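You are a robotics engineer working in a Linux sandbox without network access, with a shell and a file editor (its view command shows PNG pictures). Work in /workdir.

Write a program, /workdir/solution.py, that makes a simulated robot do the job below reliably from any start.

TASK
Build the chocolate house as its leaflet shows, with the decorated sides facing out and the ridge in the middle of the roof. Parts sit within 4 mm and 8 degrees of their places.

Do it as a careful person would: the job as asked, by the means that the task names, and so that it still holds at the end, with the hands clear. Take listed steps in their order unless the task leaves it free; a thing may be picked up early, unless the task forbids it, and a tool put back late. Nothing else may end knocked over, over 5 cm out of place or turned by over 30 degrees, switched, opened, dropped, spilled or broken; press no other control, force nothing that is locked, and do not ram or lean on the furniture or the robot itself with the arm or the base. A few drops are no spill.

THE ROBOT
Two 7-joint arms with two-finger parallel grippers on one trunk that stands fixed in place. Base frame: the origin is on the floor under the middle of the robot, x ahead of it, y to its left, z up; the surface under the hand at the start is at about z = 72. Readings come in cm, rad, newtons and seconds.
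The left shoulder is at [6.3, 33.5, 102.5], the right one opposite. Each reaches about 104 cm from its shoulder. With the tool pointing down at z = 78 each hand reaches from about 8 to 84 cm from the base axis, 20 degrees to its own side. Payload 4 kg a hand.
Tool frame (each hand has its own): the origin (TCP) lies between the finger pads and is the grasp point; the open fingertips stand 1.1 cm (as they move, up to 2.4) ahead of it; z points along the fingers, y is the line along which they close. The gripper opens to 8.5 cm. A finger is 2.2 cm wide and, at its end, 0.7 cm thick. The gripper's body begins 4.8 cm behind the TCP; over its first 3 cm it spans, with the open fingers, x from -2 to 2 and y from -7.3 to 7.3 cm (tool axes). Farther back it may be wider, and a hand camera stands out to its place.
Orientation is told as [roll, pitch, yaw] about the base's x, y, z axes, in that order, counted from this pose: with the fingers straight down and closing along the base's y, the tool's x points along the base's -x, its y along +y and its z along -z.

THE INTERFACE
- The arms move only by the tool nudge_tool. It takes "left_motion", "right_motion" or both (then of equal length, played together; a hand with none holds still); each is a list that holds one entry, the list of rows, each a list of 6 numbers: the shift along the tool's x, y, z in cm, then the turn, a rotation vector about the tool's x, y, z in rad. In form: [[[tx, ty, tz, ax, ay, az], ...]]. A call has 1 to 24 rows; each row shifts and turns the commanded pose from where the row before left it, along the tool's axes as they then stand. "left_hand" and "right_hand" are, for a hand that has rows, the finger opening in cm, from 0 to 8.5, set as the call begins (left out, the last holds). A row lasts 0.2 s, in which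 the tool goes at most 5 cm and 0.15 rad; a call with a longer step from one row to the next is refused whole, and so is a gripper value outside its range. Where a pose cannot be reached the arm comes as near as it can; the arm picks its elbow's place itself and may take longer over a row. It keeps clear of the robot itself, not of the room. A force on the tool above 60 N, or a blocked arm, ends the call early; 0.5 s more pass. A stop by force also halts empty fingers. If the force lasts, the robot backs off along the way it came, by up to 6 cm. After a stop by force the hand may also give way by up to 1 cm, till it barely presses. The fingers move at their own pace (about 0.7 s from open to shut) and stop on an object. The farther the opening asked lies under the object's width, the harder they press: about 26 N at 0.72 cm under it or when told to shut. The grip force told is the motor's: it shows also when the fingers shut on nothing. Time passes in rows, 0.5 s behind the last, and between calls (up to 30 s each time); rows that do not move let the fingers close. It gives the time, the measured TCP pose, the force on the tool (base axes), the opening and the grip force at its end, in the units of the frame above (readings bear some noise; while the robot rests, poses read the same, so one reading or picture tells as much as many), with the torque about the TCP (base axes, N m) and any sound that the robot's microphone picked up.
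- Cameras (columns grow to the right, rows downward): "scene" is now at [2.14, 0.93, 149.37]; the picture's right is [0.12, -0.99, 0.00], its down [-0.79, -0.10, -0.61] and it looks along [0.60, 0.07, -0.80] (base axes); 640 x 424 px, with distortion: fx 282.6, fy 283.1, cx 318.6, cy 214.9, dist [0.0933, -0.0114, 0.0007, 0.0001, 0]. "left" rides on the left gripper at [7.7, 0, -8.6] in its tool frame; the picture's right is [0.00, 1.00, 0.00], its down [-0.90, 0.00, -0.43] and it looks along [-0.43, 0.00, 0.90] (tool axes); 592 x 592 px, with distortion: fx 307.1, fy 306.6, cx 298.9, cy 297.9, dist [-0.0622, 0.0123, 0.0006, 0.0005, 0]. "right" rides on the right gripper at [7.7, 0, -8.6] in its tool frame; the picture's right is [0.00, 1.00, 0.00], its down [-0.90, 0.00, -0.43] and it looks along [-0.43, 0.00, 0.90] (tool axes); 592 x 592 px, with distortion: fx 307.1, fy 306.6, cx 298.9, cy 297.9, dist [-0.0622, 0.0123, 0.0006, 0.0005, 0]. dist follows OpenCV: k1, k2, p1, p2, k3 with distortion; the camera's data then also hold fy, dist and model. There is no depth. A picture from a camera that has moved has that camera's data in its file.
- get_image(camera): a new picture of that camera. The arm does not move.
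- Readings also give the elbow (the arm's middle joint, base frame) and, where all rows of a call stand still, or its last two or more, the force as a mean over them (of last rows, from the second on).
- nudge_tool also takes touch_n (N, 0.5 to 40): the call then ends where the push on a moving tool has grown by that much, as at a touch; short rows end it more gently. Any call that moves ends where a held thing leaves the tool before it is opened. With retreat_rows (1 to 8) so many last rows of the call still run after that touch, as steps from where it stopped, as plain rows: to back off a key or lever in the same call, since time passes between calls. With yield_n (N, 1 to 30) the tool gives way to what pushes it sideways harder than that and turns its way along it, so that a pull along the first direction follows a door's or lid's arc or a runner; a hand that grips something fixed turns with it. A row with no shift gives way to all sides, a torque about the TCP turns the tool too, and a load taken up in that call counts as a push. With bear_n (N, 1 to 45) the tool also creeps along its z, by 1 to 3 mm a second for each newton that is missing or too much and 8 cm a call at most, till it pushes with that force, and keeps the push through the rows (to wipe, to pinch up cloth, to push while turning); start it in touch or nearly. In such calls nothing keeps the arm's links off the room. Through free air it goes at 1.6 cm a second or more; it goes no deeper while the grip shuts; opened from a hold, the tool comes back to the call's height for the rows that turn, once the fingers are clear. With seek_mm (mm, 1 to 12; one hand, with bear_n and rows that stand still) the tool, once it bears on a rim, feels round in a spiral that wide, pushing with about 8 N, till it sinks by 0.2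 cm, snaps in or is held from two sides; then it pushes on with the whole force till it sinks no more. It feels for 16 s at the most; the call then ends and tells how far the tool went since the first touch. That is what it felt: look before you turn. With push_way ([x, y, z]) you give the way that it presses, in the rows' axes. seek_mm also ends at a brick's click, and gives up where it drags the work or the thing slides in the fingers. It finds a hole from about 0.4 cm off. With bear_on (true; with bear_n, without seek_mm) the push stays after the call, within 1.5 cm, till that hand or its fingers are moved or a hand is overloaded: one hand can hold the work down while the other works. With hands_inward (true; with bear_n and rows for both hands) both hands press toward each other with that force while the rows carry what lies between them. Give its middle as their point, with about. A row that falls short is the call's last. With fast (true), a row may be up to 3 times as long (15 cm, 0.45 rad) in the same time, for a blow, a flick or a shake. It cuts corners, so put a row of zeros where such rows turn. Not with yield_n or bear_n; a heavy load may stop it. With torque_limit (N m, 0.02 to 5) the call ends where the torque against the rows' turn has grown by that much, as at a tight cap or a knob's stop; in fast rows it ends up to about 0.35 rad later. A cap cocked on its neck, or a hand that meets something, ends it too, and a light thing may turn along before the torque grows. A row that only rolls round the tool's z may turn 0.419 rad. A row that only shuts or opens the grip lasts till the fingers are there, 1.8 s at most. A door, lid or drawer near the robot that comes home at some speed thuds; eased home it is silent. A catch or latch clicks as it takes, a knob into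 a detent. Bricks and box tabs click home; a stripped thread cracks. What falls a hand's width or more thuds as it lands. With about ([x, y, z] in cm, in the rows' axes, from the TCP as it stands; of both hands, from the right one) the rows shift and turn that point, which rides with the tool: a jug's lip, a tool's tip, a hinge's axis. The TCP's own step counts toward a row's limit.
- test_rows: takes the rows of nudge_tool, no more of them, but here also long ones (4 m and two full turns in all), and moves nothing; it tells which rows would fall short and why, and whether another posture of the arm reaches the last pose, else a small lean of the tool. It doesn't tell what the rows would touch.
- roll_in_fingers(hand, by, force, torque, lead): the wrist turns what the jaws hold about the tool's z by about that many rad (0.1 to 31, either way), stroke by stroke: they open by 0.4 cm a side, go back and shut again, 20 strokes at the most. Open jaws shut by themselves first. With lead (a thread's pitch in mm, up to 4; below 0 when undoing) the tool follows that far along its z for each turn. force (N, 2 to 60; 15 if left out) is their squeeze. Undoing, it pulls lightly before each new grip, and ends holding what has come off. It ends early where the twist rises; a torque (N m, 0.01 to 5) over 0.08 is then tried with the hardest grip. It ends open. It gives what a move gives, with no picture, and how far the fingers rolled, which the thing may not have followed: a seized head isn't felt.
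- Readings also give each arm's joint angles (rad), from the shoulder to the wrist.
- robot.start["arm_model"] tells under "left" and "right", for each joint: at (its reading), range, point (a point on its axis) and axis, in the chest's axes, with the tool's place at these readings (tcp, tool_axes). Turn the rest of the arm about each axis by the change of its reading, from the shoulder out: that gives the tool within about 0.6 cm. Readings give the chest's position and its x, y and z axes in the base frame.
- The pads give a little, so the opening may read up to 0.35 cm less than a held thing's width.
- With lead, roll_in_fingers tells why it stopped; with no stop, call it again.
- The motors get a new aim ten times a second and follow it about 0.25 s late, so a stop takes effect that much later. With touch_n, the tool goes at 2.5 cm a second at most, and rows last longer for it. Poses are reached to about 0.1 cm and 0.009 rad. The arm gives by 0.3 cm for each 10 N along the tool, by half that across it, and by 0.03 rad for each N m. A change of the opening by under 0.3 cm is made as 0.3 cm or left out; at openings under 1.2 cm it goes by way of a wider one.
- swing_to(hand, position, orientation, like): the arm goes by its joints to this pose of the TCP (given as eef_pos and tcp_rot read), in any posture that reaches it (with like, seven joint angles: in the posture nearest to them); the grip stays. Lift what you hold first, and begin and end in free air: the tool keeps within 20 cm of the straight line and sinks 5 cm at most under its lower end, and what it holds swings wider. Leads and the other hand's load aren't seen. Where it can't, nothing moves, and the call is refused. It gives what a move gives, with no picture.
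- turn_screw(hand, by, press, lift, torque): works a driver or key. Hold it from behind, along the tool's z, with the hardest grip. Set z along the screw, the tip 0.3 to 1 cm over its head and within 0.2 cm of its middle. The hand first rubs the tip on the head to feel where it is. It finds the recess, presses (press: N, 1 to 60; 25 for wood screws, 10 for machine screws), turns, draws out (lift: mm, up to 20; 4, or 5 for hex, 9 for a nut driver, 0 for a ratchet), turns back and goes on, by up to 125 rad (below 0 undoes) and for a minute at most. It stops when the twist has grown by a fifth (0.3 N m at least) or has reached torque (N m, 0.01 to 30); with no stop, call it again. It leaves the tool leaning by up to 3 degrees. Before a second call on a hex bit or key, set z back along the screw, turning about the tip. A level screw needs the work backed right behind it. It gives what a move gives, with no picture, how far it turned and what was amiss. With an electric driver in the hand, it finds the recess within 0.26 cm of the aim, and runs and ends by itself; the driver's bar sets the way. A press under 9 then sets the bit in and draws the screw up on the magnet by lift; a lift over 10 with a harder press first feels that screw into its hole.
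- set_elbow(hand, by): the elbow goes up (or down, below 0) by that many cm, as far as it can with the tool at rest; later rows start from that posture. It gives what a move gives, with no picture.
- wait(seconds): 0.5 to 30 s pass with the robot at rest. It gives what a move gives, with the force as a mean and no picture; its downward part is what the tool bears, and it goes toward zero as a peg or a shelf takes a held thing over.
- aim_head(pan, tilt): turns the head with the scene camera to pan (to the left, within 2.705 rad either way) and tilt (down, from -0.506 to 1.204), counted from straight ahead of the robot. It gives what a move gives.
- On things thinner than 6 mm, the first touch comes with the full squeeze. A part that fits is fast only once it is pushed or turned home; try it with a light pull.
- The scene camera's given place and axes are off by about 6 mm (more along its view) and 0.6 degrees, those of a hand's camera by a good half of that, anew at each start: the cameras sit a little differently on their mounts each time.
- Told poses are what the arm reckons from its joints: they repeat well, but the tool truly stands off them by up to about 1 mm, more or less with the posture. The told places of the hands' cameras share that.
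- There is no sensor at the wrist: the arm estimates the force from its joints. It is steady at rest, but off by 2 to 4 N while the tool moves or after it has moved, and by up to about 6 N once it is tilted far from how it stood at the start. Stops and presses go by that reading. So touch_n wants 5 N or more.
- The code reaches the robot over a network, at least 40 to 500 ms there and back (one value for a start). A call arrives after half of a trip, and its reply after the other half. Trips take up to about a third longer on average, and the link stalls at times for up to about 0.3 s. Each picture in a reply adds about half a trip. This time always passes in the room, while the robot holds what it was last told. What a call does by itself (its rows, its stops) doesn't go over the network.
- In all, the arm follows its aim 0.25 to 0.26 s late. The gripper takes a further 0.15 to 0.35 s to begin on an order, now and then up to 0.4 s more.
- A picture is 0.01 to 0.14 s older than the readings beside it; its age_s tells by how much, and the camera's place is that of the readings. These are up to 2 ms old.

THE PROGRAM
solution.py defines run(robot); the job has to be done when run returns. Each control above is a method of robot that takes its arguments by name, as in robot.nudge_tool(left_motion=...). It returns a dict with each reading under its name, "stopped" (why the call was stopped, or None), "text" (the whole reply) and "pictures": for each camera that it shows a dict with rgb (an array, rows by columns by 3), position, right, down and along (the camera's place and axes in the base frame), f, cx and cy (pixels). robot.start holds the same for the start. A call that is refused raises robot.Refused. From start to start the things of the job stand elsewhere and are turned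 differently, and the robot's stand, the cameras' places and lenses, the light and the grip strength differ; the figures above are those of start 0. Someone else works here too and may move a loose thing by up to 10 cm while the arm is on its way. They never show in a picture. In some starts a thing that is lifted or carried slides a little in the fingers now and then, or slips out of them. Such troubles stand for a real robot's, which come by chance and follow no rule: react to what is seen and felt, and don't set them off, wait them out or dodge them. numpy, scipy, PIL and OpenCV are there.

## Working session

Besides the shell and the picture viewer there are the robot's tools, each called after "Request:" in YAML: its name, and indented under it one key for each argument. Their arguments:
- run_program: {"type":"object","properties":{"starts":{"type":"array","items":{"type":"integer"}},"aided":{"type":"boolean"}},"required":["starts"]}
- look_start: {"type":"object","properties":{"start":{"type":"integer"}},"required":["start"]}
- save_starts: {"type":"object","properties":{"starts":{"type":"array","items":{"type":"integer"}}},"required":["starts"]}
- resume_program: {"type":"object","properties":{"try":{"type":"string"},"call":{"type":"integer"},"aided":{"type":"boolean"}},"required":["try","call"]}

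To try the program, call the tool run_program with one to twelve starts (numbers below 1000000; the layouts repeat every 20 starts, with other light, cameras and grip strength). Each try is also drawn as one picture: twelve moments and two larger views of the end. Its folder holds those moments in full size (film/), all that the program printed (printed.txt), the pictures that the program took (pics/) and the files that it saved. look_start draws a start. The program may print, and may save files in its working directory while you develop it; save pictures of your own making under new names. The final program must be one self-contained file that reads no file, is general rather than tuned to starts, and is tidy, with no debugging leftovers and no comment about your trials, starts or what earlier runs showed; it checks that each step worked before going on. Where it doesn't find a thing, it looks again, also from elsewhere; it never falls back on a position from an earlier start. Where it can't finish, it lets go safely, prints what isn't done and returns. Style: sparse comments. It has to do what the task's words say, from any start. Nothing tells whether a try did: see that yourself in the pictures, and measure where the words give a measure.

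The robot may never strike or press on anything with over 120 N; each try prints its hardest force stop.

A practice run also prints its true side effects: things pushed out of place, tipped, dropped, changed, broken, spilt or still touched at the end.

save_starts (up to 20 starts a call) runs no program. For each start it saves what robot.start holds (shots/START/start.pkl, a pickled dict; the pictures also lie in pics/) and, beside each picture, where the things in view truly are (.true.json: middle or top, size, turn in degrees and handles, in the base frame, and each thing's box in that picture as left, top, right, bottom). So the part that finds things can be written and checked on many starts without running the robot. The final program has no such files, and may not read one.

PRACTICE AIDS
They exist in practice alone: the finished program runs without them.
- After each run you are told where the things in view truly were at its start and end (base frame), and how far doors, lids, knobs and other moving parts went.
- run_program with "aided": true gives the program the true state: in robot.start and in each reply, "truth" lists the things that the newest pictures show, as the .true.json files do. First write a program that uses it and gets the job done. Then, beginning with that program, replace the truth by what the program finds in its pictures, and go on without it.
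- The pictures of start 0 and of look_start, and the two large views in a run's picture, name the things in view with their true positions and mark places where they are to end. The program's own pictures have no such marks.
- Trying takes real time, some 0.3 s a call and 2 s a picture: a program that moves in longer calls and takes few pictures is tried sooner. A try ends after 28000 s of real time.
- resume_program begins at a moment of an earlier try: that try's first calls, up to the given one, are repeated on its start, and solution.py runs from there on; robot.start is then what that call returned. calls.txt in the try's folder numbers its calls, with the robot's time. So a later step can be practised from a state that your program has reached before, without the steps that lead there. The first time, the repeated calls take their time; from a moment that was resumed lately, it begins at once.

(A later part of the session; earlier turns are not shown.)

```bash
cd /workdir && cat src/e_build.py
```

```text
# ---------------------------------------------------------------- getting about

class Robot:
    """The two arms and the things that they know of."""

    def __init__(self, robot):
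        self.robot = robot
        self.arms = left, right = Arm(robot, "left"), Arm(robot, "right")
        left.other, right.other = right, left
        self.things = []
        for name in ("base", "roof holder", "wall holder", "leaflet", "ridge"):
            thing = Thing(name, spot(55, 0, z=TABLE_Z), berth=1.5 * (name == "leaflet"))
            thing.lost = True
            self.things += [thing] + [Thing(part, spot(x, y), thing) for part, x, y in STOCK.get(name, [])]
        self.base = self.things[0]

    def room(self):
        return [t for t in self.things if not t.lost and not t.root.lost]

    def obstacles(self, arm, with_other=True):
        return [t for t in self.room() if t is not arm.held] + [arm.other.hand, *arm.other.links] * with_other

    def travel(self, arm, goal, q, opening=None):
        way = route(arm, goal, q, self.obstacles(arm), opening)
        for mover in (arm.other, arm, arm.other):
            if way is None and self.park(mover):
                way = route(arm, goal, q, self.obstacles(arm), opening)
        if way is None:
            raise Trouble(f"there is no clear way for the {arm.side} arm")
        poses, joints = way
        if not near(arm.pose, poses[0], 0.5, 2) and not arm.move(poses[0], step=2.0):
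            raise Trouble(f"the {arm.side} arm met something")
        if not arm.move(poses[1:], opening=opening):
            raise Trouble(f"the {arm.side} arm met something")
        if not near(arm.pose, poses[-1], 0.8, 3) or (not arm.held and abs(arm.joints - joints).max() > 0.6):
            arm.swing(poses[-1], joints)
        if not near(arm.pose, poses[-1], 0.8, 3):
            raise Trouble(f"the {arm.side} arm fell short")
        if not near(poses[-1], goal, 0.1, 1):
            self.creep(arm, goal)

    def approach(self, arm, T, q, opening=None, height=0.0):
        """Travels to free air near the pose."""
        others = self.obstacles(arm, arm.other.held is not None)
        for goal, joints in exits(arm, T, arm.solve(T, q)[0][0], others, 2.5, opening, height):
            return self.travel(arm, goal, joints, opening)
        raise Trouble(f"the {arm.side} hand cannot get to its work")

    def creep(self, arm, poses):
        start = arm.pose
        if not arm.move(poses, step=0.5, touch_n=9):
            arm.move(between(arm.pose, start, int(apart(arm.pose, start)[0] / 2) + 1)[0], step=0.5)
            raise Trouble(f"the {arm.side} hand touched something")

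    def park(self, arm):
        """Takes the arm out to its side, with a part no farther than the table goes; returns whether it moved."""
        goal, q = arm.parked, arm.PARKED
        if arm.held:
            goal = frame(arm.pose[:3, :3], (self.base.middle[0] - 8, self.base.middle[1] + 18 * arm.outward, TABLE_Z + 22))
            q = arm.solve(goal, arm.joints)[0][0]
        way = None if near(arm.pose, goal, 3, 10) else route(arm, goal, q, self.obstacles(arm))
        return way is not None and arm.move(way[0][0], step=2.0) and arm.move(way[0][1:])

    def clear_view(self):
        for arm in self.arms + self.arms[:1]:
            if not arm.held:
                self.park(arm)

    def watch(self, arm, ghost, merit, elevations, keep_off=(), aside=-99):
        """Brings the arm's camera to where it would see most of the ghost, weighing directions by their merit.
        Its wrist stays so far to its own side. Returns whether there was such a place."""
        target = apply(ghost.pose, ghost.shape.centre * (1, 1, 0.5))
        obstacles = self.obstacles(arm) + list(keep_off)
        scene = [t for t in self.obstacles(arm.other, False) if not near(t.pose, ghost.pose, 0.1, 1)] + [*keep_off[:1], ghost]

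        def worth(T, q, cost):
            way = apply(T, arm.camera[:3, 3]) - target
            return merit(unit(way)) / norm(way) / (1 + 0.15 * cost + 0.05 * norm(q - arm.joints))

        def seen(T):
            camera = copy(arm.lens)
            camera.told, camera.bodies = T @ arm.camera, [(gripper(8.5), T)]
            return 5 + len(Edges(camera, [ghost], scene).pixels)

        def free(T, q, _):
            bodies = arm.bodies(T, q, 8.5)
            return ((apply(T, -20 * Z) - target)[1] * arm.outward > aside
                    and clearance(bodies, [], 10) >= 10 and clearance(bodies, obstacles, 4) >= 4)

        views = sorted(viewpoints(arm, target, (27, 34, 41), elevations), key=lambda view: -worth(*view))
        views = [(arm.pose, arm.joints, -1)] * (arm.width > 8) + views
        best = [(seen(T) * worth(T, q, cost), T, q) for T, q, cost in islice((v for v in views if free(*v)), 60)]
        for _, T, q in sorted(best, key=lambda b: -b[0])[:6]:
            if T is not arm.pose and route(arm, T, q, self.obstacles(arm), 8.5):
                self.travel(arm, T, q, 8.5)
            if near(arm.pose, T, 1, 4):
                return True
        return False


# ---------------------------------------------------------------- finding and measuring

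def level(node):
    """Puts a board's model flat on the table."""
    T = node.local
    node.local = spot(T[0, 3], T[1, 3], np.degrees(np.arctan2(T[1, 0], T[0, 0])),
                      TABLE_Z - (node.shape.low[2] if node.shape else 0))


class Surveyor(Robot):
    """Keeps the models of the things where the things are."""

    def __init__(self, robot):
        super().__init__(robot)
        self.head = Thing("mount", np.eye(4))
        self.seen = set()

    def overview(self, pan=0.05):
        self.robot.aim_head(pan=pan, tilt=0.92)
        return Picture(self.robot.get_image(camera="scene")["pictures"]["scene"], self.head, self.arms[0].both())

    def locate(self, thing, pictures, reach):
        """Searches the pictures for a thing within reach of where it was, and puts its model at the likeliest pose.
        Returns the share of its edges that show there."""
        group = [t for t in self.things if t.rides_on(thing) and (t is thing or not t.lost)]
        scene = [t for t in self.room() if t not in group]
        boards = [t for t in scene if t.name in ("base", *STOCK)]
        part, was = thing.name in PINCHES, thing.pose
        dropped = part and thing in self.seen
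        step = 1.2 if part else 2.5
        places = thing.middle[:2] + list(product(np.arange(-(reach // step), reach // step + 1) * step, repeat=2))
        places = np.c_[places, np.full(len(places), TABLE_Z)]
        for board in boards * dropped:
            places[(abs(apply(inv(board.pose), places)) < board.shape.high)[:, :2].all(1), 2] = board.pose[2, 3]
        moves = np.tile(np.eye(4), (len(places), 1, 1))
        moves[:, :3, 3] = places
        groups = [moves @ turn("z", yaw) @ T for T in postures(thing.shape, dropped) for yaw in range(0, 360, 15)]
        sway = spread((0.6, 0.6, 0.5), (9, 9, 6)) if dropped else spread((step / 2, step / 2, 0), (0, 0, 6))
        views, bodies = [Colours(p, scene) for p in pictures], [(t.shape, inv(was) @ t.pose) for t in group]
        found = scan(views, bodies, groups + [was[None]] * dropped, sway)

        def judge(T):
            self.place(thing, T)
            free = {thing: spread(0.4, 5)} if dropped else {thing.root: spread((0.5, 0.5, 0), (0, 0, 2))}
            edges = share(fit(pictures, group, scene + group, free, list(free)))
            if dropped and len(pictures) > 1 and clearance([(thing.shape, raised(thing.pose, 0.5))], boards, 0.1) <= 0:
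                edges /= 2
            score = rating(views, bodies, thing.pose) * edges ** 2
            return (score, edges, thing.pose) if score > 0 else (0, 0, was)

        best = max([(0, 0, was)] + [judge(T) for score, T in found[:6] if score > max(0, 0.6 * found[0][0])], key=first)
        if dropped and best[0]:
            best = max([best] + [judge(best[2] @ flipped(thing.name, axis)) for axis in "xyz"], key=first)
        self.place(thing, best[2])
        return best[1]

    def place(self, thing, pose):
        if thing.name in PINCHES:
            thing.set_down(pose)
        else:
            thing.local = pose

    def find(self, thing):
        """Looks for a lost thing with the head, then with a hand from one side after another.
        A part that has fallen must show in three pictures of a hand."""
        fallen = thing.name in PINCHES and thing in self.seen
        was = raised(thing.pose, fallen * min(0, TABLE_Z + 4 - thing.middle[2]))
        for pan, reach in ((0.05, 22 if thing in self.seen else 48), (-0.15, 48)):
            self.clear_view()
            self.place(thing, was)
            edges, pictures = self.locate(thing, [self.overview(pan)], reach), []
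            for looks_left in range(5, -1, -1):
                if edges > 0.6 and len(pictures) >= 3 * fallen:
                    thing.lost = False
                    self.seen.update(t for t in self.things if t.rides_on(thing))
                    return self.settle(thing, pictures) if fallen else None
                if edges < 0.4:
                    self.place(thing, was)
                if looks_left:
                    pictures = pictures[-2:] + self.look_at(thing, pictures)
                    edges = self.locate(thing, pictures, 5 if edges > 0.5 else 16) if pictures else 0
        self.place(thing, was)
        raise Stuck(f"the {thing.name} is not to be found")

    def look_at(self, thing, earlier):
        """A picture of the thing by the nearer free hand, from another side than the earlier ones."""
        def merit(direction):
            fresh = min([norm(direction - unit(p.pose[:3, 3] - thing.middle)) for p in earlier] + [0.8])
            return fresh ** 2 * (1.5 - (thing.name == "tree") * direction @ thing.pose[:3, 2])

        for arm in sorted(self.arms, key=lambda arm: abs(arm.points[1, 1] - thing.middle[1])):
            if not arm.held and self.watch(arm, Thing(thing.name, thing.pose), merit, (45, 60, 75)):
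                return [arm.picture()]
        return []

    def settle(self, part, pictures):
        """Refines the pose of a fallen part, a tree's by the corners of its trunk, and rests it on what is under it."""
        if part.name == "roof slab" and not grooves_in_front(pictures, part, self.room()):
            part.set_down(part.pose @ flipped(part.name, "z"))
        start, best = part.pose, (-1, None)
        for spin in range(0, 90, 9) if part.name == "tree" else [0]:
            part.set_down(start @ turn("z", spin))
            hits = fit(pictures, [part], self.room(), {part: spread(0.2, 3)})[part][0]
            best = max(best, (hits, part.pose), key=first)
        others = [t for t in self.room() if t is not part]
        clear = [height for height in np.arange(-0.3, 0.35, 0.04)
                 if clearance([(part.shape, raised(best[1], height + 0.04))], others, 0.1) > 0.02]
        part.set_down(raised(best[1], clear[0] if clear and clear[0] > -0.3 else 0))

    def measure(self, pictures, board, reach):
        """Fits the board with all on it, as the first picture's arm reckons; raises Trouble if it has moved."""
        things = [t for t in self.room() if t.rides_on(board)]
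        level(board)
        free = {board: spread((reach, reach, 0.12), (0.25, 0.25, 4 * reach)), **{p.slack: spread(0.2, 0.35) for p in pictures[1:]}}
        start, was, fits = [node.local for node in free], board.local, []
        for searching in (False, True):
            for picture, node, local in zip(pictures, free, start):
                node.local = local
                if searching:
                    fit([picture], things, self.room(), {node: free[node]}, [node], (5, 3))
            found = fit(pictures, things, self.room(), free)
            fits.append((share(found) - 0.01 * searching, [node.local for node in free]))
        edges, locals_ = max(fits, key=first)
        for node, local in zip(free, locals_):
            node.local = local
        if edges < 0.68 and board.shape:
            fitted, board.local = board.local, was
            again = self.locate(board, pictures, 13)
            if again < edges + 0.1:
                board.local = fitted
            edges = max(edges, again)
        if edges < 0.5:
            board.local, (board if board.shape else things[0]).lost = was, True
            raise Trouble(f"the {things[0].name} is not where it was")
        if not near(board.local, was, 2.2, 8):
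            raise Trouble(f"the {things[0].name} has moved")

    def review(self):
        """Checks with the head whether anything stands elsewhere now."""
        self.clear_view()
        picture = self.overview()
        for root in {t.root: None for t in self.room() if t.root.name != "hand"}:
            things, was = [t for t in self.room() if t.rides_on(root)], root.local
            found = fit([picture], things, self.room(), {root: spread((0.7, 0.7, 0), (0, 0, 2))}, [root])
            if share(found) < 0.55:
                root.local = was
                (root if root.shape else things[0]).lost = sum(total for _, total in found.values()) > 40

    def calibrate(self, arm):
        """Finds how the hand's camera sits on its mount, from pictures of the base with the wrist rolled."""
        centre = self.base.pose[:3, 3]
        ahead = unit(unit((centre - arm.points[1]) * (1, 1, 0)) * 0.4 - Z)
        across = unit(np.cross(ahead, Z))
        T = frame(np.array([np.cross(across, ahead), across, ahead]).T, centre - 19 * ahead)
        T = min((T, T @ turn("z", 180)), key=lambda T: abs(arm.solve(T)[0][0, 6]))
        pictures, seen_from = [], []
        for roll in (-75, 0, 75):
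            goal = T @ turn("z", roll)
            self.travel(arm, goal, arm.solve(goal)[0][0], 8.5)
            pictures.append(arm.picture())
            if len(pictures) == 1:
                self.locate(self.base, pictures, 6)
            self.measure(pictures[-1:], self.base, 0.6)
            seen_from.append(inv(self.base.pose) @ pictures[-1].pose)
        spreads = np.r_[spread(0.4, 0.5), spread((2, 2, 0.06), (0.3, 0.3, 5))]
        level(self.base)

        def errors(x):
            mount, base = twist(x[:6] * spreads[:6]), self.base.pose @ twist(x[6:] * spreads[6:])
            return np.concatenate([x] + [untwist(inv(p.told @ mount) @ base @ S) / spread(0.04, 0.1)
                                         for p, S in zip(pictures, seen_from)])

        result = least_squares(errors, np.zeros(12))
        if abs(result.fun).max() > 7:
            raise Trouble(f"the pictures of the {arm.side} hand disagree")
        arm.mount.local = twist(result.x[:6] * spreads[:6])
        self.base.local = self.base.local @ twist(result.x[6:] * spreads[6:])
        arm.calibrated = True
        self.park(arm)

    def calibrate_head(self):
        """Corrects the head camera's pose by the base, which the hands have measured, and the other things with it."""
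        picture = self.overview()
        before = picture.pose
        if share(fit([picture], [self.base], self.room(), {self.head: spread(0.6, 0.7)}, [self.head])) < 0.6:
            self.head.local = np.eye(4)
        correction = picture.pose @ inv(before)
        for root in {t.root for t in self.room()} - {self.base}:
            root.local = correction @ root.local
            level(root)

    def check_hold(self, arm, pictures):
        """Measures how the part lies in the fingers; returns whether it has slid."""
        pads = arm.held.parent
        was = pads.local
        close, *wide = (spread((by, 0.05, by), (0.05, degrees, 0.05)) for by, degrees in ((0.07, 0.8), (0.3, 2), (0.7, 7), (0.5, 25)))
        if refit(pictures, arm.held, pads, self.room(), close, wide) < 0.35:
            pads.local = was
        return not near(was, pads.local, 0.3, 3)


# ---------------------------------------------------------------- building

def sits(part, pose, rest):
    """Whether the part at that pose is as near to rest as the task asks. A tree's spin doesn't show."""
    if pose is None:
        return False
    distance, degrees = apart(pose @ shift(*part.shape.centre), rest @ shift(*part.shape.centre))
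    if part.name == "tree":
        degrees = np.degrees(norm(pose[:3, 2] - rest[:3, 2]))
    return distance < (0.28 if part.name == "ridge" else 0.4) and degrees < 6


class Builder(Surveyor):
    # Offsets (along, across, degrees) at which a part is offered to its slot. A tree can spin unseen in the fingers.
    OFFERS = [(0, 0, 0), (0.16, 0, 0), (-0.16, 0, 0), (0, 0.13, 0), (0, -0.13, 0), (0, 0, 0), (0.3, 0, 0), (-0.3, 0, 0)]
    SPINS = [(0, 0, 0), (0, 0, 0), (0, 0, 4), (0, 0, -4), (0.1, 0, 0), (-0.1, 0, 0), (0, 0.1, 0), (0, -0.1, 0), (0, 0, 8), (0, 0, -8)]

    def __init__(self, robot):
        super().__init__(robot)
        self.built = {}

    def take(self, plan):
        arm, part, grip = plan.arm, plan.part, plan.grip
        giver = arm.other if plan.meeting else None

        def tool():
            return part.pose @ turn("x", plan.lean) @ grip.pose

        def look(reach):
            if giver:
                self.check_hold(giver, [giver.picture(), arm.picture()])
            else:
                self.measure([arm.picture()], part.root, reach)

        if giver:
            self.travel(giver, *plan.meeting)
        elif (part.middle - arm.other.pose[:3, 3])[1] * arm.outward < 12:
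            self.park(arm.other)
        part.tried += [tool()[:3, 2]] * part.loose
        opening = min(8.5, round(grip.opening + 0.25 * abs(plan.lean), 1))
        self.approach(arm, tool() @ grip.away, plan.pick_q, opening, 0 if giver else 8)
        if plan.seat and not giver:
            self.post_watcher(plan)
        look(0.6)
        arm.move(between(arm.pose, tool() @ grip.away, 2)[0], step=2.0)
        self.creep(arm, [tool() @ grip.away] + [tool()] * (not part.loose and not giver))
        if part.loose or giver:
            look(0.35)
            self.creep(arm, [tool() @ grip.away, tool()])
        else:
            look(0.25)
        if not near(arm.pose, tool(), 1.0, 5):
            raise Trouble(f"the {part.name} has moved")
        if not near(arm.pose, tool(), 0.2, 1.2):
            arm.move(tool(), step=0.5)
        arm.set_fingers(0.0)
        if abs(arm.width - grip.width) > 0.35:
            self.release(arm, grip)
            part.lost = not giver
            raise Trouble(f"the fingers missed the {part.name}")
        up = Z if part.loose else part.pose[:3, 2] - np.radians(plan.lean) * part.pose[:3, 1]
        part.local = part.local @ turn("x", plan.lean)
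        if giver:
            giver.let_go()
        self.clasp(arm, part, grip)
        if giver:
            self.release(giver, giver.grip)
        else:
            arm.move(shift(*1.5 * up) @ arm.pose, step=0.6)

    def clasp(self, arm, part, grip):
        """The part rides with the hand from now on, squared by the pads."""
        pads = Thing("pads", shift(z=fingertip(grip.width) - 1.2), arm.hand)
        ideal = inv(grip.pose)
        off = untwist(inv(pads.pose) @ part.pose @ inv(ideal) @ pads.local) * (1, 0, 1, 0, 1, 0)
        part.parent, part.local = pads, twist(off) @ inv(pads.local) @ ideal
        arm.held, arm.grip, part.tried = part, grip, []

    def release(self, arm, grip):
        if arm.held:
            arm.let_go()
        arm.set_fingers(grip.opening)
        arm.move(arm.pose @ grip.away, step=0.6)

    def post_watcher(self, plan):
        """Brings the other hand's camera to where it will see the part over its seat."""
        arm = plan.arm
        end = plan.seat.hover @ (inv(arm.load[1]) if arm.held else plan.grip.pose)
        poses, joints = sweep(arm, arm.pose, arm.joints, raised(end, 6), plan.put_q)
        keep_off = [ghost for T, q in [(end, plan.put_q), *zip(poses[::-5], joints[::-5])]
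                    for ghost in ghosts(arm.bodies(T, q, plan.grip.opening))]
        plan.watched = self.watch(arm.other, Thing(plan.part.name, plan.seat.hover),
                                  lambda direction: 0.1 + min(0.7, abs(direction @ end[:3, 1])), (25, 36, 47), keep_off, 14)
        if not plan.watched:
            self.park(arm.other)

    def put(self, plan):
        arm, part, seat = plan.arm, plan.part, plan.seat

        def tool(pose):
            return pose @ inv(part.pose) @ arm.pose

        def look(reach):
            pictures = [arm.picture(), arm.other.picture() if plan.watched else self.overview()]
            self.measure(pictures, seat.board, reach)
            return pictures

        def check_grip(reach):
            if self.check_hold(arm, look(reach)) and Plan(arm, part, [seat], self.room()).cost == np.inf:
                raise Trouble(f"the {part.name} has slid in the fingers")

        def home():
            sunk = apply(part.pose, part.shape.centre)[2] - apply(seat.pose, part.shape.centre)[2] < 0.35
            return sunk and (part.name == "tree" or near(part.pose, seat.pose, 0.6, 4.5))

        def offer(offset):
            for _ in range(3):
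                check_grip(0.25)
                close = near(part.pose, seat.hover @ offset, 0.3, 1.5)
                arm.move(tool(seat.hover @ offset), step=0.5)
                if close:
                    break
            above, inside = arm.pose, False
            try:
                arm.move(tool(raised(seat.pose, 0.0 if seat.slotted else 0.08) @ offset), step=0.2, touch_n=6)
                # A part that meets the slot's rim can give way in the fingers without being felt.
                if home():
                    self.check_hold(arm, look(0.25))
                    inside = home()
            finally:
                if not inside:
                    arm.move(above, step=0.5)
            return inside

        self.approach(arm, tool(seat.entry), plan.put_q, height=2.5)
        if not plan.watched:
            self.post_watcher(plan)
        check_grip(0.6)
        self.creep(arm, [tool(seat.entry), tool(seat.hover)])
        if not any(offer(spot(*offset)) for offset in (self.SPINS if part.name == "tree" else self.OFFERS)):
            if part.name == "tree":
                part.local = part.local @ turn("z", 18)
            raise Trouble(f"the {part.name} does not go in")
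        self.release(arm, arm.grip)
        part.parent, part.local = seat.board, seat.rest
        if seat.place is not None:
            self.built[seat.place] = part
        self.check_seated([part], look(0.25))

    def seen_at(self, part, pictures):
        """Where the pictures show the part; None if not near where it should be."""
        local = part.local
        agrees = refit(pictures, part, part, self.room(), spread(0.06, 1), [spread(0.25, 3), spread(0.5, 8)])
        pose, part.local = part.pose, local
        return pose if agrees > 0.35 else None

    def check_seated(self, parts, pictures):
        """Counts a part as lost if it seems out of place in the pictures, and then in new ones that are aimed at it."""
        for part in [part for part in parts if not sits(part, self.seen_at(part, pictures), part.pose)]:
            pose = self.seen_at(part, self.close_look(part) or pictures)
            if not sits(part, pose, part.pose):
                self.built = {place: t for place, t in self.built.items() if t is not part}
                part.set_down(part.pose if pose is None else pose)
                part.lost = True
                raise Trouble(f"the {part.name} does not sit right")

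    def close_look(self, thing):
        self.clear_view()
        pictures = self.look_at(thing, [])
        pictures += self.look_at(thing, pictures)
        if pictures:
            self.measure(pictures, thing.root, 0.6)
        return pictures

    def adopt(self, part):
        """Counts a part that has been found anew as built if it sits in its place."""
        for place in self.open_places():
            for seat in seats(self.base, place) if PLACES[place][0] == part.name else []:
                if part.loose and sits(part, part.pose, self.base.pose @ seat.rest):
                    part.parent, part.local, self.built[place] = self.base, seat.rest, part

    def best_plan(self, arms, part, choices):
        return min((Plan(arm, part, choices, self.room()) for arm in arms), key=lambda plan: plan.cost)

    def plan_for(self, arms, part, choices):
        """The best plan to get the part to one of the seats, if need be by way of a holder's slot."""
        plan = self.best_plan(arms, part, choices)
        if plan.cost < 8:
            return plan
        others = [t for t in self.room() if t is not part]
        stages = spare_seats(part, self.room())
        for seat in stages:
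            seat.cost += min(Plan(arm, Thing(part.name, seat.rest, seat.board), choices, others).cost for arm in self.arms)
        return self.best_plan(arms, part, choices + [seat for seat in stages if seat.cost < np.inf])

    def choose(self, places):
        """The plan for the next part of a step. A part that is held or has fallen goes first."""
        parts = [t for t in self.room() if t.name == PLACES[places[0]][0] and t not in self.built.values()]
        choices = [seat for place in places for seat in seats(self.base, place)]
        for arm in self.arms:
            if arm.held:
                choices = [seat for place in places for seat in seats(self.base, place, (0, -3.5, 3.5))]
                plan = self.plan_for([arm], arm.held, choices)
                return plan if plan.cost < 25 else self.plan_for([arm.other], arm.held, choices)
        for part in parts:
            if part.loose:
                plan = self.plan_for(self.arms, part, choices)
                return plan if plan.cost < 25 else self.best_plan(self.arms, part, [])
        plans = {(i, k): self.best_plan(self.arms, part, seats(self.base, place))
                 for i, part in enumerate(parts) for k, place in enumerate(places)}

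        def total(key):
            rest = plans.get((1 - key[0], 1 - key[1]))
            return plans[key].cost + (0.9 * min(rest.cost, 50) if rest else 0)

        plan = plans[min(plans, key=total)]
        return plan if plan.cost < np.inf else min((self.plan_for(self.arms, t, choices) for t in parts), key=lambda p: p.cost)

    def open_places(self):
        return [place for place in range(len(PLACES)) if place not in self.built]

    def advance(self):
        """Does the next thing that is needed; returns whether the house is finished."""
        for thing in self.things:
            if thing.lost:
                self.find(thing)
                self.adopt(thing)
        if not all(arm.calibrated for arm in self.arms):
            for arm in self.arms:
                if not arm.calibrated:
                    self.calibrate(arm)
            self.calibrate_head()
        places = self.open_places()
        if not places:
            return self.inspect()
        plan = self.choose([place for place in places if PLACES[place][0] == PLACES[places[0]][0]])
        if plan.cost == np.inf:
            raise Trouble(f"there is no grip for the {plan.part.name}")
        if not plan.arm.held:
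            self.take(plan)
        if plan.seat:
            self.put(plan)
        return False

    def inspect(self):
        pictures = self.close_look(self.base)
        if pictures:
            self.check_seated(list(self.built.values()), pictures)
        return True

    def build(self):
        tries, trouble = Counter(), None
        while True:
            stage = len(self.built)
            tries[stage] += 1
            if tries[stage] > 12:
                raise Stuck(trouble or "no try brought it further")
            try:
                if trouble and tries[stage] % 3 == 0:
                    self.review()
                if self.advance():
                    return
            except Trouble as cause:
                trouble = cause

    def stand_down(self):
        """Lowers what a hand still holds till it rests, lets it go, and takes the hands away."""
        for arm in self.arms:
            with suppress(Trouble):
                if arm.held:
                    height = apply(arm.held.pose, arm.held.shape.corners)[:, 2].min() - TABLE_Z
                    arm.move(raised(arm.pose, -height), step=0.4, touch_n=6)
                    self.release(arm, arm.grip)
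        self.clear_view()


def run(robot):
    builder = Builder(robot)
    try:
        builder.build()
    except Stuck as cause:
        missing = [PLACES[place][0] for place in builder.open_places()]
        print(f"Not finished: {cause}. Not in place: {', '.join(missing) or 'none that is known'}.")
    builder.stand_down()
```

```bash
cd /workdir && cat src/c_arm.py && cat src/d_plan.py
```

```text
# ---------------------------------------------------------------- arms

def limb(a, b, radius):
    ball = unit(np.array([v for v in product((-1, 0, 1), repeat=3) if np.abs(v).sum() in (1, 3)], float)) * radius
    return Shape([(ROBOT, np.vstack([a + ball, b + ball]))], 2.0)


class Arm:
    EASY = np.array([0, 0.5, 0, 1.5, 0, 1.0, 0])
    PARKED = np.array([-0.45, 0.1, 0, 1.75, 0, 1.29, 0])

    def __init__(self, robot, side):
        self.robot, self.side, self.other = robot, side, None
        start, model = robot.start, robot.start["arm_model"][side]
        chest = frame(np.array(start["chest axes"]).T, start["chest position"])
        self.zero, self.limits = np.array(model["at"]), np.array(model["range"])
        self.points, self.axes = apply(chest, model["point"]), unit(np.array(model["axis"]) @ chest[:3, :3].T)
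        self.screws = np.zeros((7, 4, 4))
        self.screws[:, :3, :3] = np.cross(np.eye(3), self.axes[:, None])
        self.screws[:, :3, 3] = np.cross(self.points, self.axes)
        self.tool = chest @ frame(Rot.from_matrix(np.array(model["tool_axes"]).T).as_matrix(), model["tcp"])
        self.links = [Thing("limb", np.eye(4), shape=limb(self.points[k], self.points[k + 2], 6.8), berth=1.0)
                      for k in (1, 3)]
        self.outward, self.parked = np.sign(self.points[1, 1]), self.forward(self.PARKED[None])[0][0]
        self.hand = Thing("hand", np.eye(4), berth=2.0)
        self.mount = Thing("mount", np.eye(4))
        self.held = self.grip = None
        self.calibrated = False
        self.read(start)
        self.lens = Picture(start["pictures"][side])
        self.camera = inv(self.pose) @ self.lens.told

    @property
    def pose(self):
        return self.hand.local

    def read(self, reply):
        turned, position, self.width, joints = (reply[f"{self.side}_{key}"] for key in (
            "tcp_rot", "eef_pos", "width", "joint angles"))
        self.hand.local = frame(Rot.from_euler("xyz", turned).as_matrix() @ DOWN, position)
        self.hand.shape = gripper(round(float(np.clip(self.width, 0, 8.5)), 1))
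        self.joints = np.array(joints)
        for link, M in zip(self.links, self.forward(self.joints[None])[1][0, [2, 4]]):
            link.local = M

    def forward(self, q):
        """The tool's pose at each set of joint angles, and how the links have moved."""
        angle = (q - self.zero)[..., None, None]
        M = np.eye(4) + np.sin(angle) * self.screws + (1 - np.cos(angle)) * (self.screws @ self.screws)
        for j in range(1, 7):
            M[:, j] = M[:, j - 1] @ M[:, j]
        return M[:, 6] @ self.tool, M

    def solve(self, poses, like=None):
        """Joint angles for each pose, and how far they are from their limits (below 0: out of reach)."""
        poses = np.reshape(poses, (-1, 4, 4))
        q = np.zeros((len(poses), 7)) + (self.EASY if like is None else like)
        low, high = self.limits.T
        free = np.array([0] * 6 + [10.0 if like is None else 0])
        for k in range(40 if like is None else 20):
            T, M = self.forward(q)
            error = np.c_[(poses - T)[:, :3, 3] / 30,
                          Rot.from_matrix(poses[:, :3, :3] @ T[:, :3, :3].transpose(0, 2, 1)).as_rotvec()]
            moving = M @ self.screws @ undone(M)
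            Jt = np.concatenate([(moving @ T[:, None, :, 3:])[..., :3, 0] / 30, moving[..., [2, 0, 1], [1, 2, 0]]], 2)
            J = Jt.transpose(0, 2, 1)
            ease = (np.array([0.1, 0.05, 0.5, 0.05, 0.1, 0.1, 0.02]) * (self.EASY - q)
                    + np.maximum(0, low + 0.5 - q) - np.maximum(0, q - high + 0.5)) * (like is None and 3 < k < 32)
            step = ease + (Jt @ np.linalg.solve(J @ Jt + 2e-3 * np.eye(6), error[..., None] - J @ ease[..., None]))[..., 0]
            if like is not None and abs(error).max() < 1e-4:
                break
            q = np.clip(q + step * np.minimum(1, 0.5 / (abs(step).max(1, keepdims=True) + 1e-9)), low - free, high + free)
            q[:, 6] = (q[:, 6] + np.pi) % (2 * np.pi) - np.pi
        margin = np.minimum(q - low - (0, 0, 0, 0.2, 0, 0, 0), high - q)
        return q, np.where(norm(error, axis=1) < 0.004, margin.min(1), -1.0)

    def bodies(self, poses, q, opening=None, load=None):
        """The arm's shapes with their poses; load is a carried shape with its pose in the tool's frame."""
        poses, M = np.reshape(poses, (-1, 4, 4)), self.forward(np.reshape(q, (-1, 7)))[1]
        bodies = [(self.hand.shape if opening is None else gripper(opening), poses)]
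        if load:
            bodies.append((load[0], poses @ load[1]))
        return bodies + [(self.links[0].shape, M[:, 2]), (self.links[1].shape, M[:, 4])]

    @property
    def load(self):
        return self.held and (self.held.shape, inv(self.pose) @ self.held.pose)

    def call(self, control, **arguments):
        """Returns whether the motion ran to its end."""
        reply = getattr(self.robot, control)(**arguments)
        for arm in (self, self.other):
            arm.read(reply)
        for arm in (self, self.other):
            if arm.held and arm.width < 0.25:
                part = arm.let_go()
                part.lost = True
                raise Trouble(f"the {part.name} slipped out of the fingers")
        return not reply["stopped"]

    def move(self, poses, step=4.0, opening=None, **options):
        """Leads the tool through the poses in rows of at most step cm; returns whether it got there."""
        rows, at = [], self.pose
        for T in np.reshape(poses, (-1, 4, 4)):
            v = untwist(inv(at) @ T)
            count = int(max(norm(v[:3]) / step, norm(v[3:]) / min(0.14, 0.06 * step))) + 1
            rows += [np.r_[Rot.from_rotvec(-v[3:] * k / count).apply(v[:3]), v[3:]] / count for k in range(count)]
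            at = T
        if opening is not None:
            options[f"{self.side}_hand"] = opening
        return all(self.call("nudge_tool", **{f"{self.side}_motion": [np.array(rows[k:k + 24]).tolist()]}, **options)
                   for k in range(0, len(rows), 24))

    def swing(self, T, q):
        try:
            return self.call("swing_to", hand=self.side, position=T[:3, 3].tolist(), like=q.tolist(),
                             orientation=Rot.from_matrix(T[:3, :3] @ DOWN).as_euler("xyz").tolist())
        except self.robot.Refused:
            return False

    def set_fingers(self, opening):
        self.call("nudge_tool", **{f"{self.side}_motion": [[[0.0] * 6] * 4], f"{self.side}_hand": opening})

    def let_go(self):
        part, self.held = self.held, None
        part.set_down(part.pose)
        return part

    def both(self):
        return [(t.shape, t.pose) for arm in (self, self.other) for t in (arm.hand, *arm.links)]

    def picture(self):
        return Picture(self.robot.get_image(camera=self.side)["pictures"][self.side], self.mount, self.both())

# ---------------------------------------------------------------- planning

class Grip:
    """The tool's pose on a part, the width it closes to, and the shift that frees the fingers."""

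    def __init__(self, tip, ahead, closing, width, away, play=1.4, cost=0.0, pinch=0):
        self.pose = frame(np.array([np.cross(closing, ahead), closing, ahead]).T, tip - fingertip(width) * ahead)
        self.width, self.opening = width, round(min(8.5, width + play), 1)
        self.away, self.cost = shift(*(away @ self.pose[:3, :3])), cost
        self.direction, self.pinch = tuple(self.pose[:3, 1:3].round(3).ravel() + 0.0), pinch


# For each part: the axis along which the fingers close, the width there, the middle of what they press on, and a cost.
# A tree's rim has twenty sides; it spins in the fingers unless they lie on its flats.
PINCHES = {
    "wall": [(Y, 0.6, (0, 0, 2.0), 0)],
    "gable": [(Y, 0.6, (0, 0, 4.0), 0)],
    "door": [(X, 2.8, (0, 0, 2.1), 0), (Y, 0.6, (0, 0, 2.0), 1.5)],
    "roof slab": [(Y, 0.6, (0, 0, 2.0), 0)],
    "ridge": [(X, 2.2, (0, 0, 4.0), 0), (Y, 2.2, (0, 0, 4.0), 0)],
    "tree": [(turn("z", yaw)[:3, 0], 3.55, (0, 0, 1.2), 0) for yaw in (9, 99)],
    "fence": [(X, 6.2, (0, 0, 1.3), 0), (Y, 0.6, (0, 0, 1.0), 1.5)],
}
# More of them for parts that have fallen.
SPARE_PINCHES = {
    "wall": [(Z, 5.7, (0, 0, 2.05), 0), (X, 5.4, (0, 0, -0.3), 2)]
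    + [p for k in (-1, 1) for p in ((Z, 5.7, (k * 1.8, 0, 2.05), 0.5), (Z, 4.77, (k * 4.0, 0, 2.52), 1.5),
                                    (Y, 0.6, (k * 2.5, 0, 2.0), 1))],
    "gable": [(X, 6.0, (0, 0, -0.4), 0)]
    + [p for k in (-1, 1) for p in ((unit(k * X - Z), 0.6, (k * 5.4, 0, 4.7), 3), (Y, 0.6, (k * 2.8, 0, 3.0), 1))],
    "door": [(X, 2.8, (0, 0, 1.0), 0.3), (Z, 5.07, (0, 0, 1.73), 1), (X, 2.0, (0, 0, -0.3), 2)],
    "roof slab": [(Z, 6.9, (x, 0, 2.65), abs(x) / 4) for x in (0, -2.5, 2.5, -5, 5)]
    + [(Y, 0.6, (x, 0, z), 1) for x, z in ((-2.5, 2.65), (2.5, 2.65), (0, 5.2), (0, -0.2))],
    "ridge": [(X, 3.85, (0, y, 0.1), 2) for y in (0, -4, 4)],
    "tree": [(turn("z", yaw)[:3, 0], 3.55, (0, 0, 1.2), 0) for yaw in range(27, 180, 18) if yaw != 99],
    "fence": [(Z, 3.7, (x, 0, 1.05), 1.5) for x in (-0.65, 0.65)] + [(X, 4.0, (0, 0, -0.3), 2)],
}


def pad_contact(shape, grip):
    """The area with which the weaker pad lies on the part."""
    tip = fingertip(grip.width)
    pad = np.array(list(product(np.arange(-1, 1.05, 0.1), [0], tip - np.arange(0.05, 3.3, 0.1))))
    areas = []
    for side in (-1, 1):
        P = apply(grip.pose, pad + side * (grip.width / 2 - 0.15) * Y)
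        inside = np.maximum.reduceat(P @ shape.planes[:, :3].T + shape.planes[:, 3], shape.starts, axis=1).min(1) < 0
        areas.append(0.01 * inside.sum() * (inside[pad[:, 2] > tip - 1.6].any()))
    return min(areas)


def tips(name, closing, middle, ahead, cost, fallen):
    """Places for the fingertips when they come to the pinch along ahead, and the way on which they leave."""
    across = np.cross(closing, ahead)
    if closing is Y and name in TAB_LENGTH:
        outline = middle - ahead * (20 - SHAPES[name].cast(middle - 20 * ahead, ahead[None])[0][0])
        depths = (3.0, 2.0, 1.2) if fallen else [1.4 if cost else 3.0] * int(ahead[2] < 0.3)
        return [outline + depth * ahead for depth in depths], (4 + abs(ahead[0])) * Z if ahead[2] < -0.7 else -4.5 * ahead
    places = [middle + a * ahead + b * across for a in (1.3, 0.9, 0.5, 0.2) for b in (0, -0.7, 0.7)]
    if fallen and name in TAB_LENGTH and abs(ahead[1]) > 0.4:
        # For a plate that lies flat, the fingertips' leading corner stops short of its far face.
        places += [middle + np.sign(ahead[1]) * (depth * Y - 1.1 * np.sign(across[1]) * across) + b * np.cross(closing, Y)
                   for depth in (0.22, 0.1, -0.04) for b in (0, -0.45, 0.45, -0.9, 0.9)]
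    return places, 3.5 * Z if ahead[2] < -0.95 else -3.5 * ahead


@lru_cache(maxsize=None)
def grips(name, fallen=False):
    shape, found = SHAPES[name], []
    for k, (closing, width, middle, cost) in enumerate(PINCHES[name] + SPARE_PINCHES[name] * fallen):
        for degrees in (*range(-180, 180, 15), -8, 8):
            ahead = Rot.from_rotvec(np.radians(degrees) * closing).apply(Y if closing[2] else -Z).round(9)
            places, away = tips(name, closing, np.array(middle), ahead, cost, fallen)
            for tip in places:
                grip = Grip(tip, ahead, closing, width, away)
                area = pad_contact(shape, grip)
                if area > 0.17 and gap(gripper(round(width + 0.3, 1)), grip.pose, shape, np.eye(4), 0.2) > 0.1:
                    total = cost + 0.8 / area + 0.3 * abs((tip - middle) @ np.cross(closing, ahead))
                    found += [Grip(tip, ahead, side * closing, width, away, play, total + 2 * (1.4 - play), k)
                              for side in (-1, 1) for play in (1.4, 0.7)[:1 + fallen]]
    return sorted(found, key=lambda grip: grip.cost)


def best_few(name, count, usable):
    """Of all the grips on a part, the best few usable ones for each pinch and direction."""
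    found, counts = [], Counter()
    for grip in grips(name, True):
        if counts[grip.direction, grip.pinch] < count and usable(grip):
            counts[grip.direction, grip.pinch] += 1
            found.append(grip)
    return found


def free_grips(part, obstacles):
    """The grips on a loose part for which there is room."""
    def usable(grip):
        T = part.pose @ grip.pose
        return T[2, 2] < -0.1 and all(clearance([(gripper(w), T)], obstacles, 0.1) > 0.05 for w in (grip.opening, grip.width))

    return best_few(part.name, 3, usable)


@lru_cache(maxsize=None)
def top_grips(name):
    return best_few(name, 3, lambda grip: grip.pose[2, 2] < -0.6 and grip.opening > grip.width + 1)


def takeovers(name, hold, width):
    """The grips with which a part can be taken from a hand that stands at hold in the part's frame."""
    return (g for g in top_grips(name) if gap(gripper(g.opening), [g.pose, g.pose @ g.away], gripper(width), hold, 0.6) >= 0.5)


class Seat:
    """A pose on a board in which a part is to be let go, and the pose it then comes to rest in.
    Place is the place in the house that it fills, if any."""

    def __init__(self, board, local, rest, place=None, slotted=True, lead=(0, 0, 0), cost=0.0):
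        self.board, self.local, self.rest, self.place = board, local, rest, place
        self.slotted, self.lead, self.cost = slotted, np.array(lead), cost

    @property
    def pose(self):
        return self.board.pose @ self.local

    @property
    def hover(self):
        return raised(self.pose, 1.25 if self.slotted else 0.9)

    @property
    def entry(self):
        return shift(*(self.board.pose[:3, :3] @ self.lead)) @ raised(self.hover, 0.3)


def seats(base, place, leans=(0,)):
    name, T = PLACES[place]
    if name == "roof slab":
        return [Seat(base, T @ propped(a) @ F, T @ F, place, False, cost=a / 40)
                for a in (0, 10, 21, 27, 33) for F in (np.eye(4), flipped(name, "y"))]
    lead = 0.6 * unit((T[:3, 3] - HOUSE_Y * Y) * (1, 1, 0))
    return [Seat(base, S @ turn("x", lean), S, place, name != "ridge", lead, abs(lean) / 2)
            for S in (T @ turn("z", a) for a in SYMMETRY.get(name, [0])) for lean in (leans if name in TAB_LENGTH else [0])]


def spare_seats(part, things):
    """The free slots of the holders that take the part, to grip it anew there."""
    found = []
    for holder in things:
        for name, x, y in STOCK.get(holder.name, []):
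            fits = name == part.name or TAB_LENGTH.get(part.name, 99) < TAB_LENGTH.get(name, 0)
            if fits and not any(t.parent is holder and near(t.local, spot(x, y), 2, 360) for t in things):
                found += [Seat(holder, spot(x, y, a), spot(x, y, a), cost=4.0) for a in SYMMETRY.get(part.name, (0, 180))]
    return found


def effort(arm, poses):
    """Joint angles for the tool's poses, and how awkward each is."""
    lean = np.degrees(np.arccos(np.clip(-poses[:, 2, 2], -1, 1)))
    q, margin = np.zeros((len(poses), 7)), np.zeros(len(poses))
    if (lean < 100).any():
        q[lean < 100], margin[lean < 100] = arm.solve(poses[lean < 100])
    cost = (lean / 50) ** 2 + 12 * np.maximum(0, 0.45 - margin) ** 2 + 3 * np.maximum(0, q[:, 0] - 0.6) ** 2
    return q, np.where(margin > 0.05, cost, np.inf)


def squeeze_cost(arm, T, beyond, grip, q, obstacles):
    """What it costs to work at T: the open fingers come or go there, and the tool also passes the poses beyond."""
    way = np.array([T, *between(T, T @ grip.away, 3), *beyond])
    room = clearance([(gripper(grip.width), T), (gripper(grip.opening), way)], obstacles, 0.7)
    if room < 0.05:
        return np.inf
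    joints, margin = arm.solve(way[[0, 3, -1]], q)
    if margin.min() < 0.03 or clearance(arm.bodies(T, joints[0])[-2:], obstacles, 0.7) < 0.5:
        return np.inf
    return 4 * (0.7 - room) ** 2


def cheapest(bounds, extra):
    """The index and total of the least bounds[index] + extra(index), asking for as few extras as it can."""
    best, least = None, np.inf
    for flat in np.argsort(bounds, axis=None):
        index = np.unravel_index(flat, bounds.shape)
        if bounds[index] >= least - 0.1:
            break
        total = bounds[index] + extra(*index)
        if total < least:
            best, least = index, total
    return best, least


def meetings(arm, obstacles):
    """Poses in free air, with joint angles and cost, in which the arm can hold its part out to the other hand."""
    shape, in_hand = arm.load
    turns = Rot.random(500, random_state=0).as_matrix()
    starts = np.array([frame(R, (x, 0, TABLE_Z + 19)) @ shift(*-shape.centre) for R in turns for x in (40, 48)])
    tools = starts @ inv(in_hand)
    inward = -tools[:, 1, 2] * arm.outward
    starts, tools = starts[inward > 0.3], tools[inward > 0.3]
    q, cost = effort(arm, tools)
    good = (k for k in np.argsort(cost)
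            if cost[k] < 4 and clearance(arm.bodies(tools[k], q[k], load=arm.load), obstacles, 3) >= 3)
    return [(starts[k], q[k], cost[k]) for k in islice(good, 60)]


def covered(part, things):
    """Whether something rests on the part."""
    lifted = [raised(part.pose, height) for height in (0.4, 0.8, 1.2)]
    return any(gap(part.shape, lifted, t.shape, t.pose, 0.1) < min(0, gap(part.shape, part.pose, t.shape, t.pose, 0.1)) - 0.15
               for t in things if t.name in PINCHES)


class Plan:
    """A grip with which the arm gets a part from where it is, even the other hand, to one of the seats.
    Without seats, it is a grip to pick the part up and hand it over."""

    def __init__(self, arm, part, choices, obstacles):
        self.arm, self.part, self.cost, self.watched = arm, part, np.inf, False
        held, giver = arm.held is part, arm.other if arm.other.held is part else None
        others = [t for t in obstacles if t is not part]
        options = [arm.grip] if held else free_grips(part, others) if part.loose else grips(part.name)
        if giver:
            hold = inv(part.pose) @ giver.pose
            options = list(takeovers(part.name, hold, giver.grip.width))
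            starts = meetings(giver, others)
        elif not held and covered(part, others):
            return
        else:
            # A plate has play in its slot: leaning it there gives the arm some more reach.
            leans = (0, -4, 4, -7, 7) if part.name in ("gable", "roof slab") and part.root.name in STOCK else (0,)
            starts = [(part.pose @ turn("x", lean), lean, abs(lean) / 4) for lean in leans]
        if not options or not starts:
            return
        G = np.array([inv(part.pose) @ arm.pose] if held else [g.pose for g in options])
        _, kinds, alike = np.unique([g.direction for g in options], True, True, axis=0)

        def efforts(poses):
            q, cost = effort(arm, (np.array(poses)[:, None] @ G[kinds]).reshape(-1, 4, 4))
            return q.reshape(len(poses), -1, 7)[:, alike.ravel()], cost.reshape(len(poses), -1)[:, alike.ravel()]

        @lru_cache(maxsize=None)
        def picking(k, g):
            T, q = starts[k][0] @ G[g], pick_q[k, g]
            if giver:
                arms = ghosts(giver.bodies(starts[k][0] @ hold, starts[k][1]))
                return squeeze_cost(arm, T, [T @ shift(z=-8)], options[g], q, others + arms)
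            return 0.0 if held else squeeze_cost(arm, T, [raised(T, 1.5)], options[g], q, others)

        @lru_cache(maxsize=None)
        def putting(s, g):
            if not choices:
                return 0.0 if any(takeovers(part.name, G[g], options[g].width)) else np.inf
            seat = choices[s]
            eye = apply(seat.hover @ G[g], arm.camera[:3, 3])
            sight = apply(seat.hover, part.shape.centre) - eye
            blind = trace([(t.shape, t.pose) for t in others], eye, unit(sight)[None])[1][0] < norm(sight)
            return 1.5 * blind + squeeze_cost(arm, seat.pose @ G[g], [seat.entry @ G[g]], options[g], put_q[s, g], others)

        pick_q, pick = (arm.joints[None, None], np.zeros((1, 1))) if held else efforts([start[0] for start in starts])
        put_q, put = efforts([seat.pose for seat in choices]) if choices else (pick_q[:1], np.zeros((1, len(G))))
        pick = pick + [g.cost for g in options] + [[start[2]] for start in starts]
        for ahead in part.tried:
            pick += 2 * ((part.pose @ G)[:, :3, 2] @ ahead > 0.9)
        put = put + ([[seat.cost] for seat in choices] or 0) + abs(part.pose[1, 3] - arm.points[1, 1]) / 40

        def extra(k, s, g):
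            return picking(k, g) + putting(s, g) if picking(k, g) < np.inf else np.inf

        best, self.cost = cheapest(pick[:, None] + put, extra)
        if best:
            k, s, g = best
            self.grip, self.seat = options[g], choices[s] if choices else None
            self.pick_q, self.put_q = pick_q[k, g], put_q[s, g]
            self.lean, self.meeting = (0, (starts[k][0] @ hold, starts[k][1])) if giver else (starts[k][1], None)


def ghosts(bodies):
    return [Thing("ghost", poses[0], shape=shape) for shape, poses in bodies]


def exits(arm, T, q, obstacles, berth, opening=None, height=0.0):
    """Poses in free air that the tool gets to in a straight line from T, those nearest to the height first."""
    ahead = np.arctan2(*(arm.points[1] - T[:3, 3])[1::-1])
    sideways = [(0, 0)] + [(r * np.cos(ahead + a), r * np.sin(ahead + a))
                           for r, angles in ((3.5, (0, 1, -1, 2, -2, 3)), (8, (0, 1, -1)), (14, (0,))) for a in angles]
    steps = sorted(((*side, up) for side in sideways for up in (0, 2.5, 5, 8, 11, 15, 20)),
                   key=lambda s: 1.5 * norm(s[:2]) + abs(s[2] - height) + 9 * (s[2] < height))
    ends = np.array([shift(*step) @ T for step in steps])
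    needed = min(0.4, clearance(arm.bodies(T, q, opening, arm.load), obstacles, 0.5) - 0.05)
    for end, joints, margin in zip(ends, *arm.solve(ends, q)):
        if margin > 0 and clearance(arm.bodies(end, joints, opening, arm.load), obstacles, berth) >= berth:
            way = between(T, end, int(apart(T, end)[0]) + 1)
            if clearance(arm.bodies(way, [q, joints], opening, arm.load), obstacles, 0.5) >= needed:
                yield end, joints


def sweep(arm, start, q0, end, q1):
    """The tool's poses, and the joint angles, on the way by the joints from one posture to another."""
    count = int(max(apart(start, end)[0] / 1.9, apart(start, end)[1] / 3.8, abs(q1 - q0).max() / 0.065)) + 1
    share = np.arange(count + 1)[:, None] / count
    q = q0 + share * (q1 - q0)
    T = arm.forward(q)[0]
    a, b = untwist(inv(T[0]) @ start), untwist(inv(T[-1]) @ end)
    return np.array([t @ twist(a + s * (b - a)) for t, s in zip(T, share)]), q


def route(arm, goal, q, obstacles, opening=None):
    """A clear way through free air from near the tool to near the goal, and the posture at its end."""
    berth = 1.5 if arm.held else 2.5
    if clearance(arm.bodies(goal, q, opening, arm.load), obstacles, 0.5) < 0.5:
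        return None
    outs = list(islice(exits(arm, arm.pose, arm.joints, obstacles, berth), 0, 24, 3))
    ins = list(islice(exits(arm, goal, q, obstacles, berth, opening), 0, 24, 3))
    pairs = sorted(product(outs, ins), key=lambda p: apart(arm.pose, p[0][0])[0] + apart(goal, p[1][0])[0])
    stops = np.array([shift(x, y * arm.outward, z) @ arm.pose for y in (15, 30, 0) for z in (0, 12) for x in (0, -12, 12)])
    detours = [[(T, joints)] for T, joints, margin in zip(stops, *arm.solve(stops, arm.joints)) if margin > 0.05]
    for via, count in [([], 64), ([(arm.parked, arm.PARKED)], 24)] + [(via, 3) for via in detours]:
        for out, into in pairs[:count]:
            stops = [out, *via, into]
            poses, joints = (np.concatenate(a) for a in zip(*[sweep(arm, *a, *b) for a, b in zip(stops, stops[1:])]))
            if clearance(arm.bodies(poses, joints, opening, arm.load), obstacles, berth) >= berth - 0.3:
                return np.array([*poses[:-1:2], poses[-1]]), into[1]
    return None


def viewpoints(arm, target, distances, elevations):
    """Poses of the tool from which its camera sees the target beside the fingers, the easiest first."""
    poses = np.array([shift(*target) @ turn("z", azimuth) @ turn("y", -90 - elevation) @ turn("z", roll)
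                      @ shift(z=-distance) @ turn("x", -12) @ inv(arm.camera)
                      for azimuth, elevation, distance, roll in product(
                          range(0, 360, 20), elevations, distances, range(0, 360, 90))])
    q, cost = effort(arm, poses)
    return [(poses[k], q[k], cost[k]) for k in np.argsort(cost) if cost[k] < np.inf]
```

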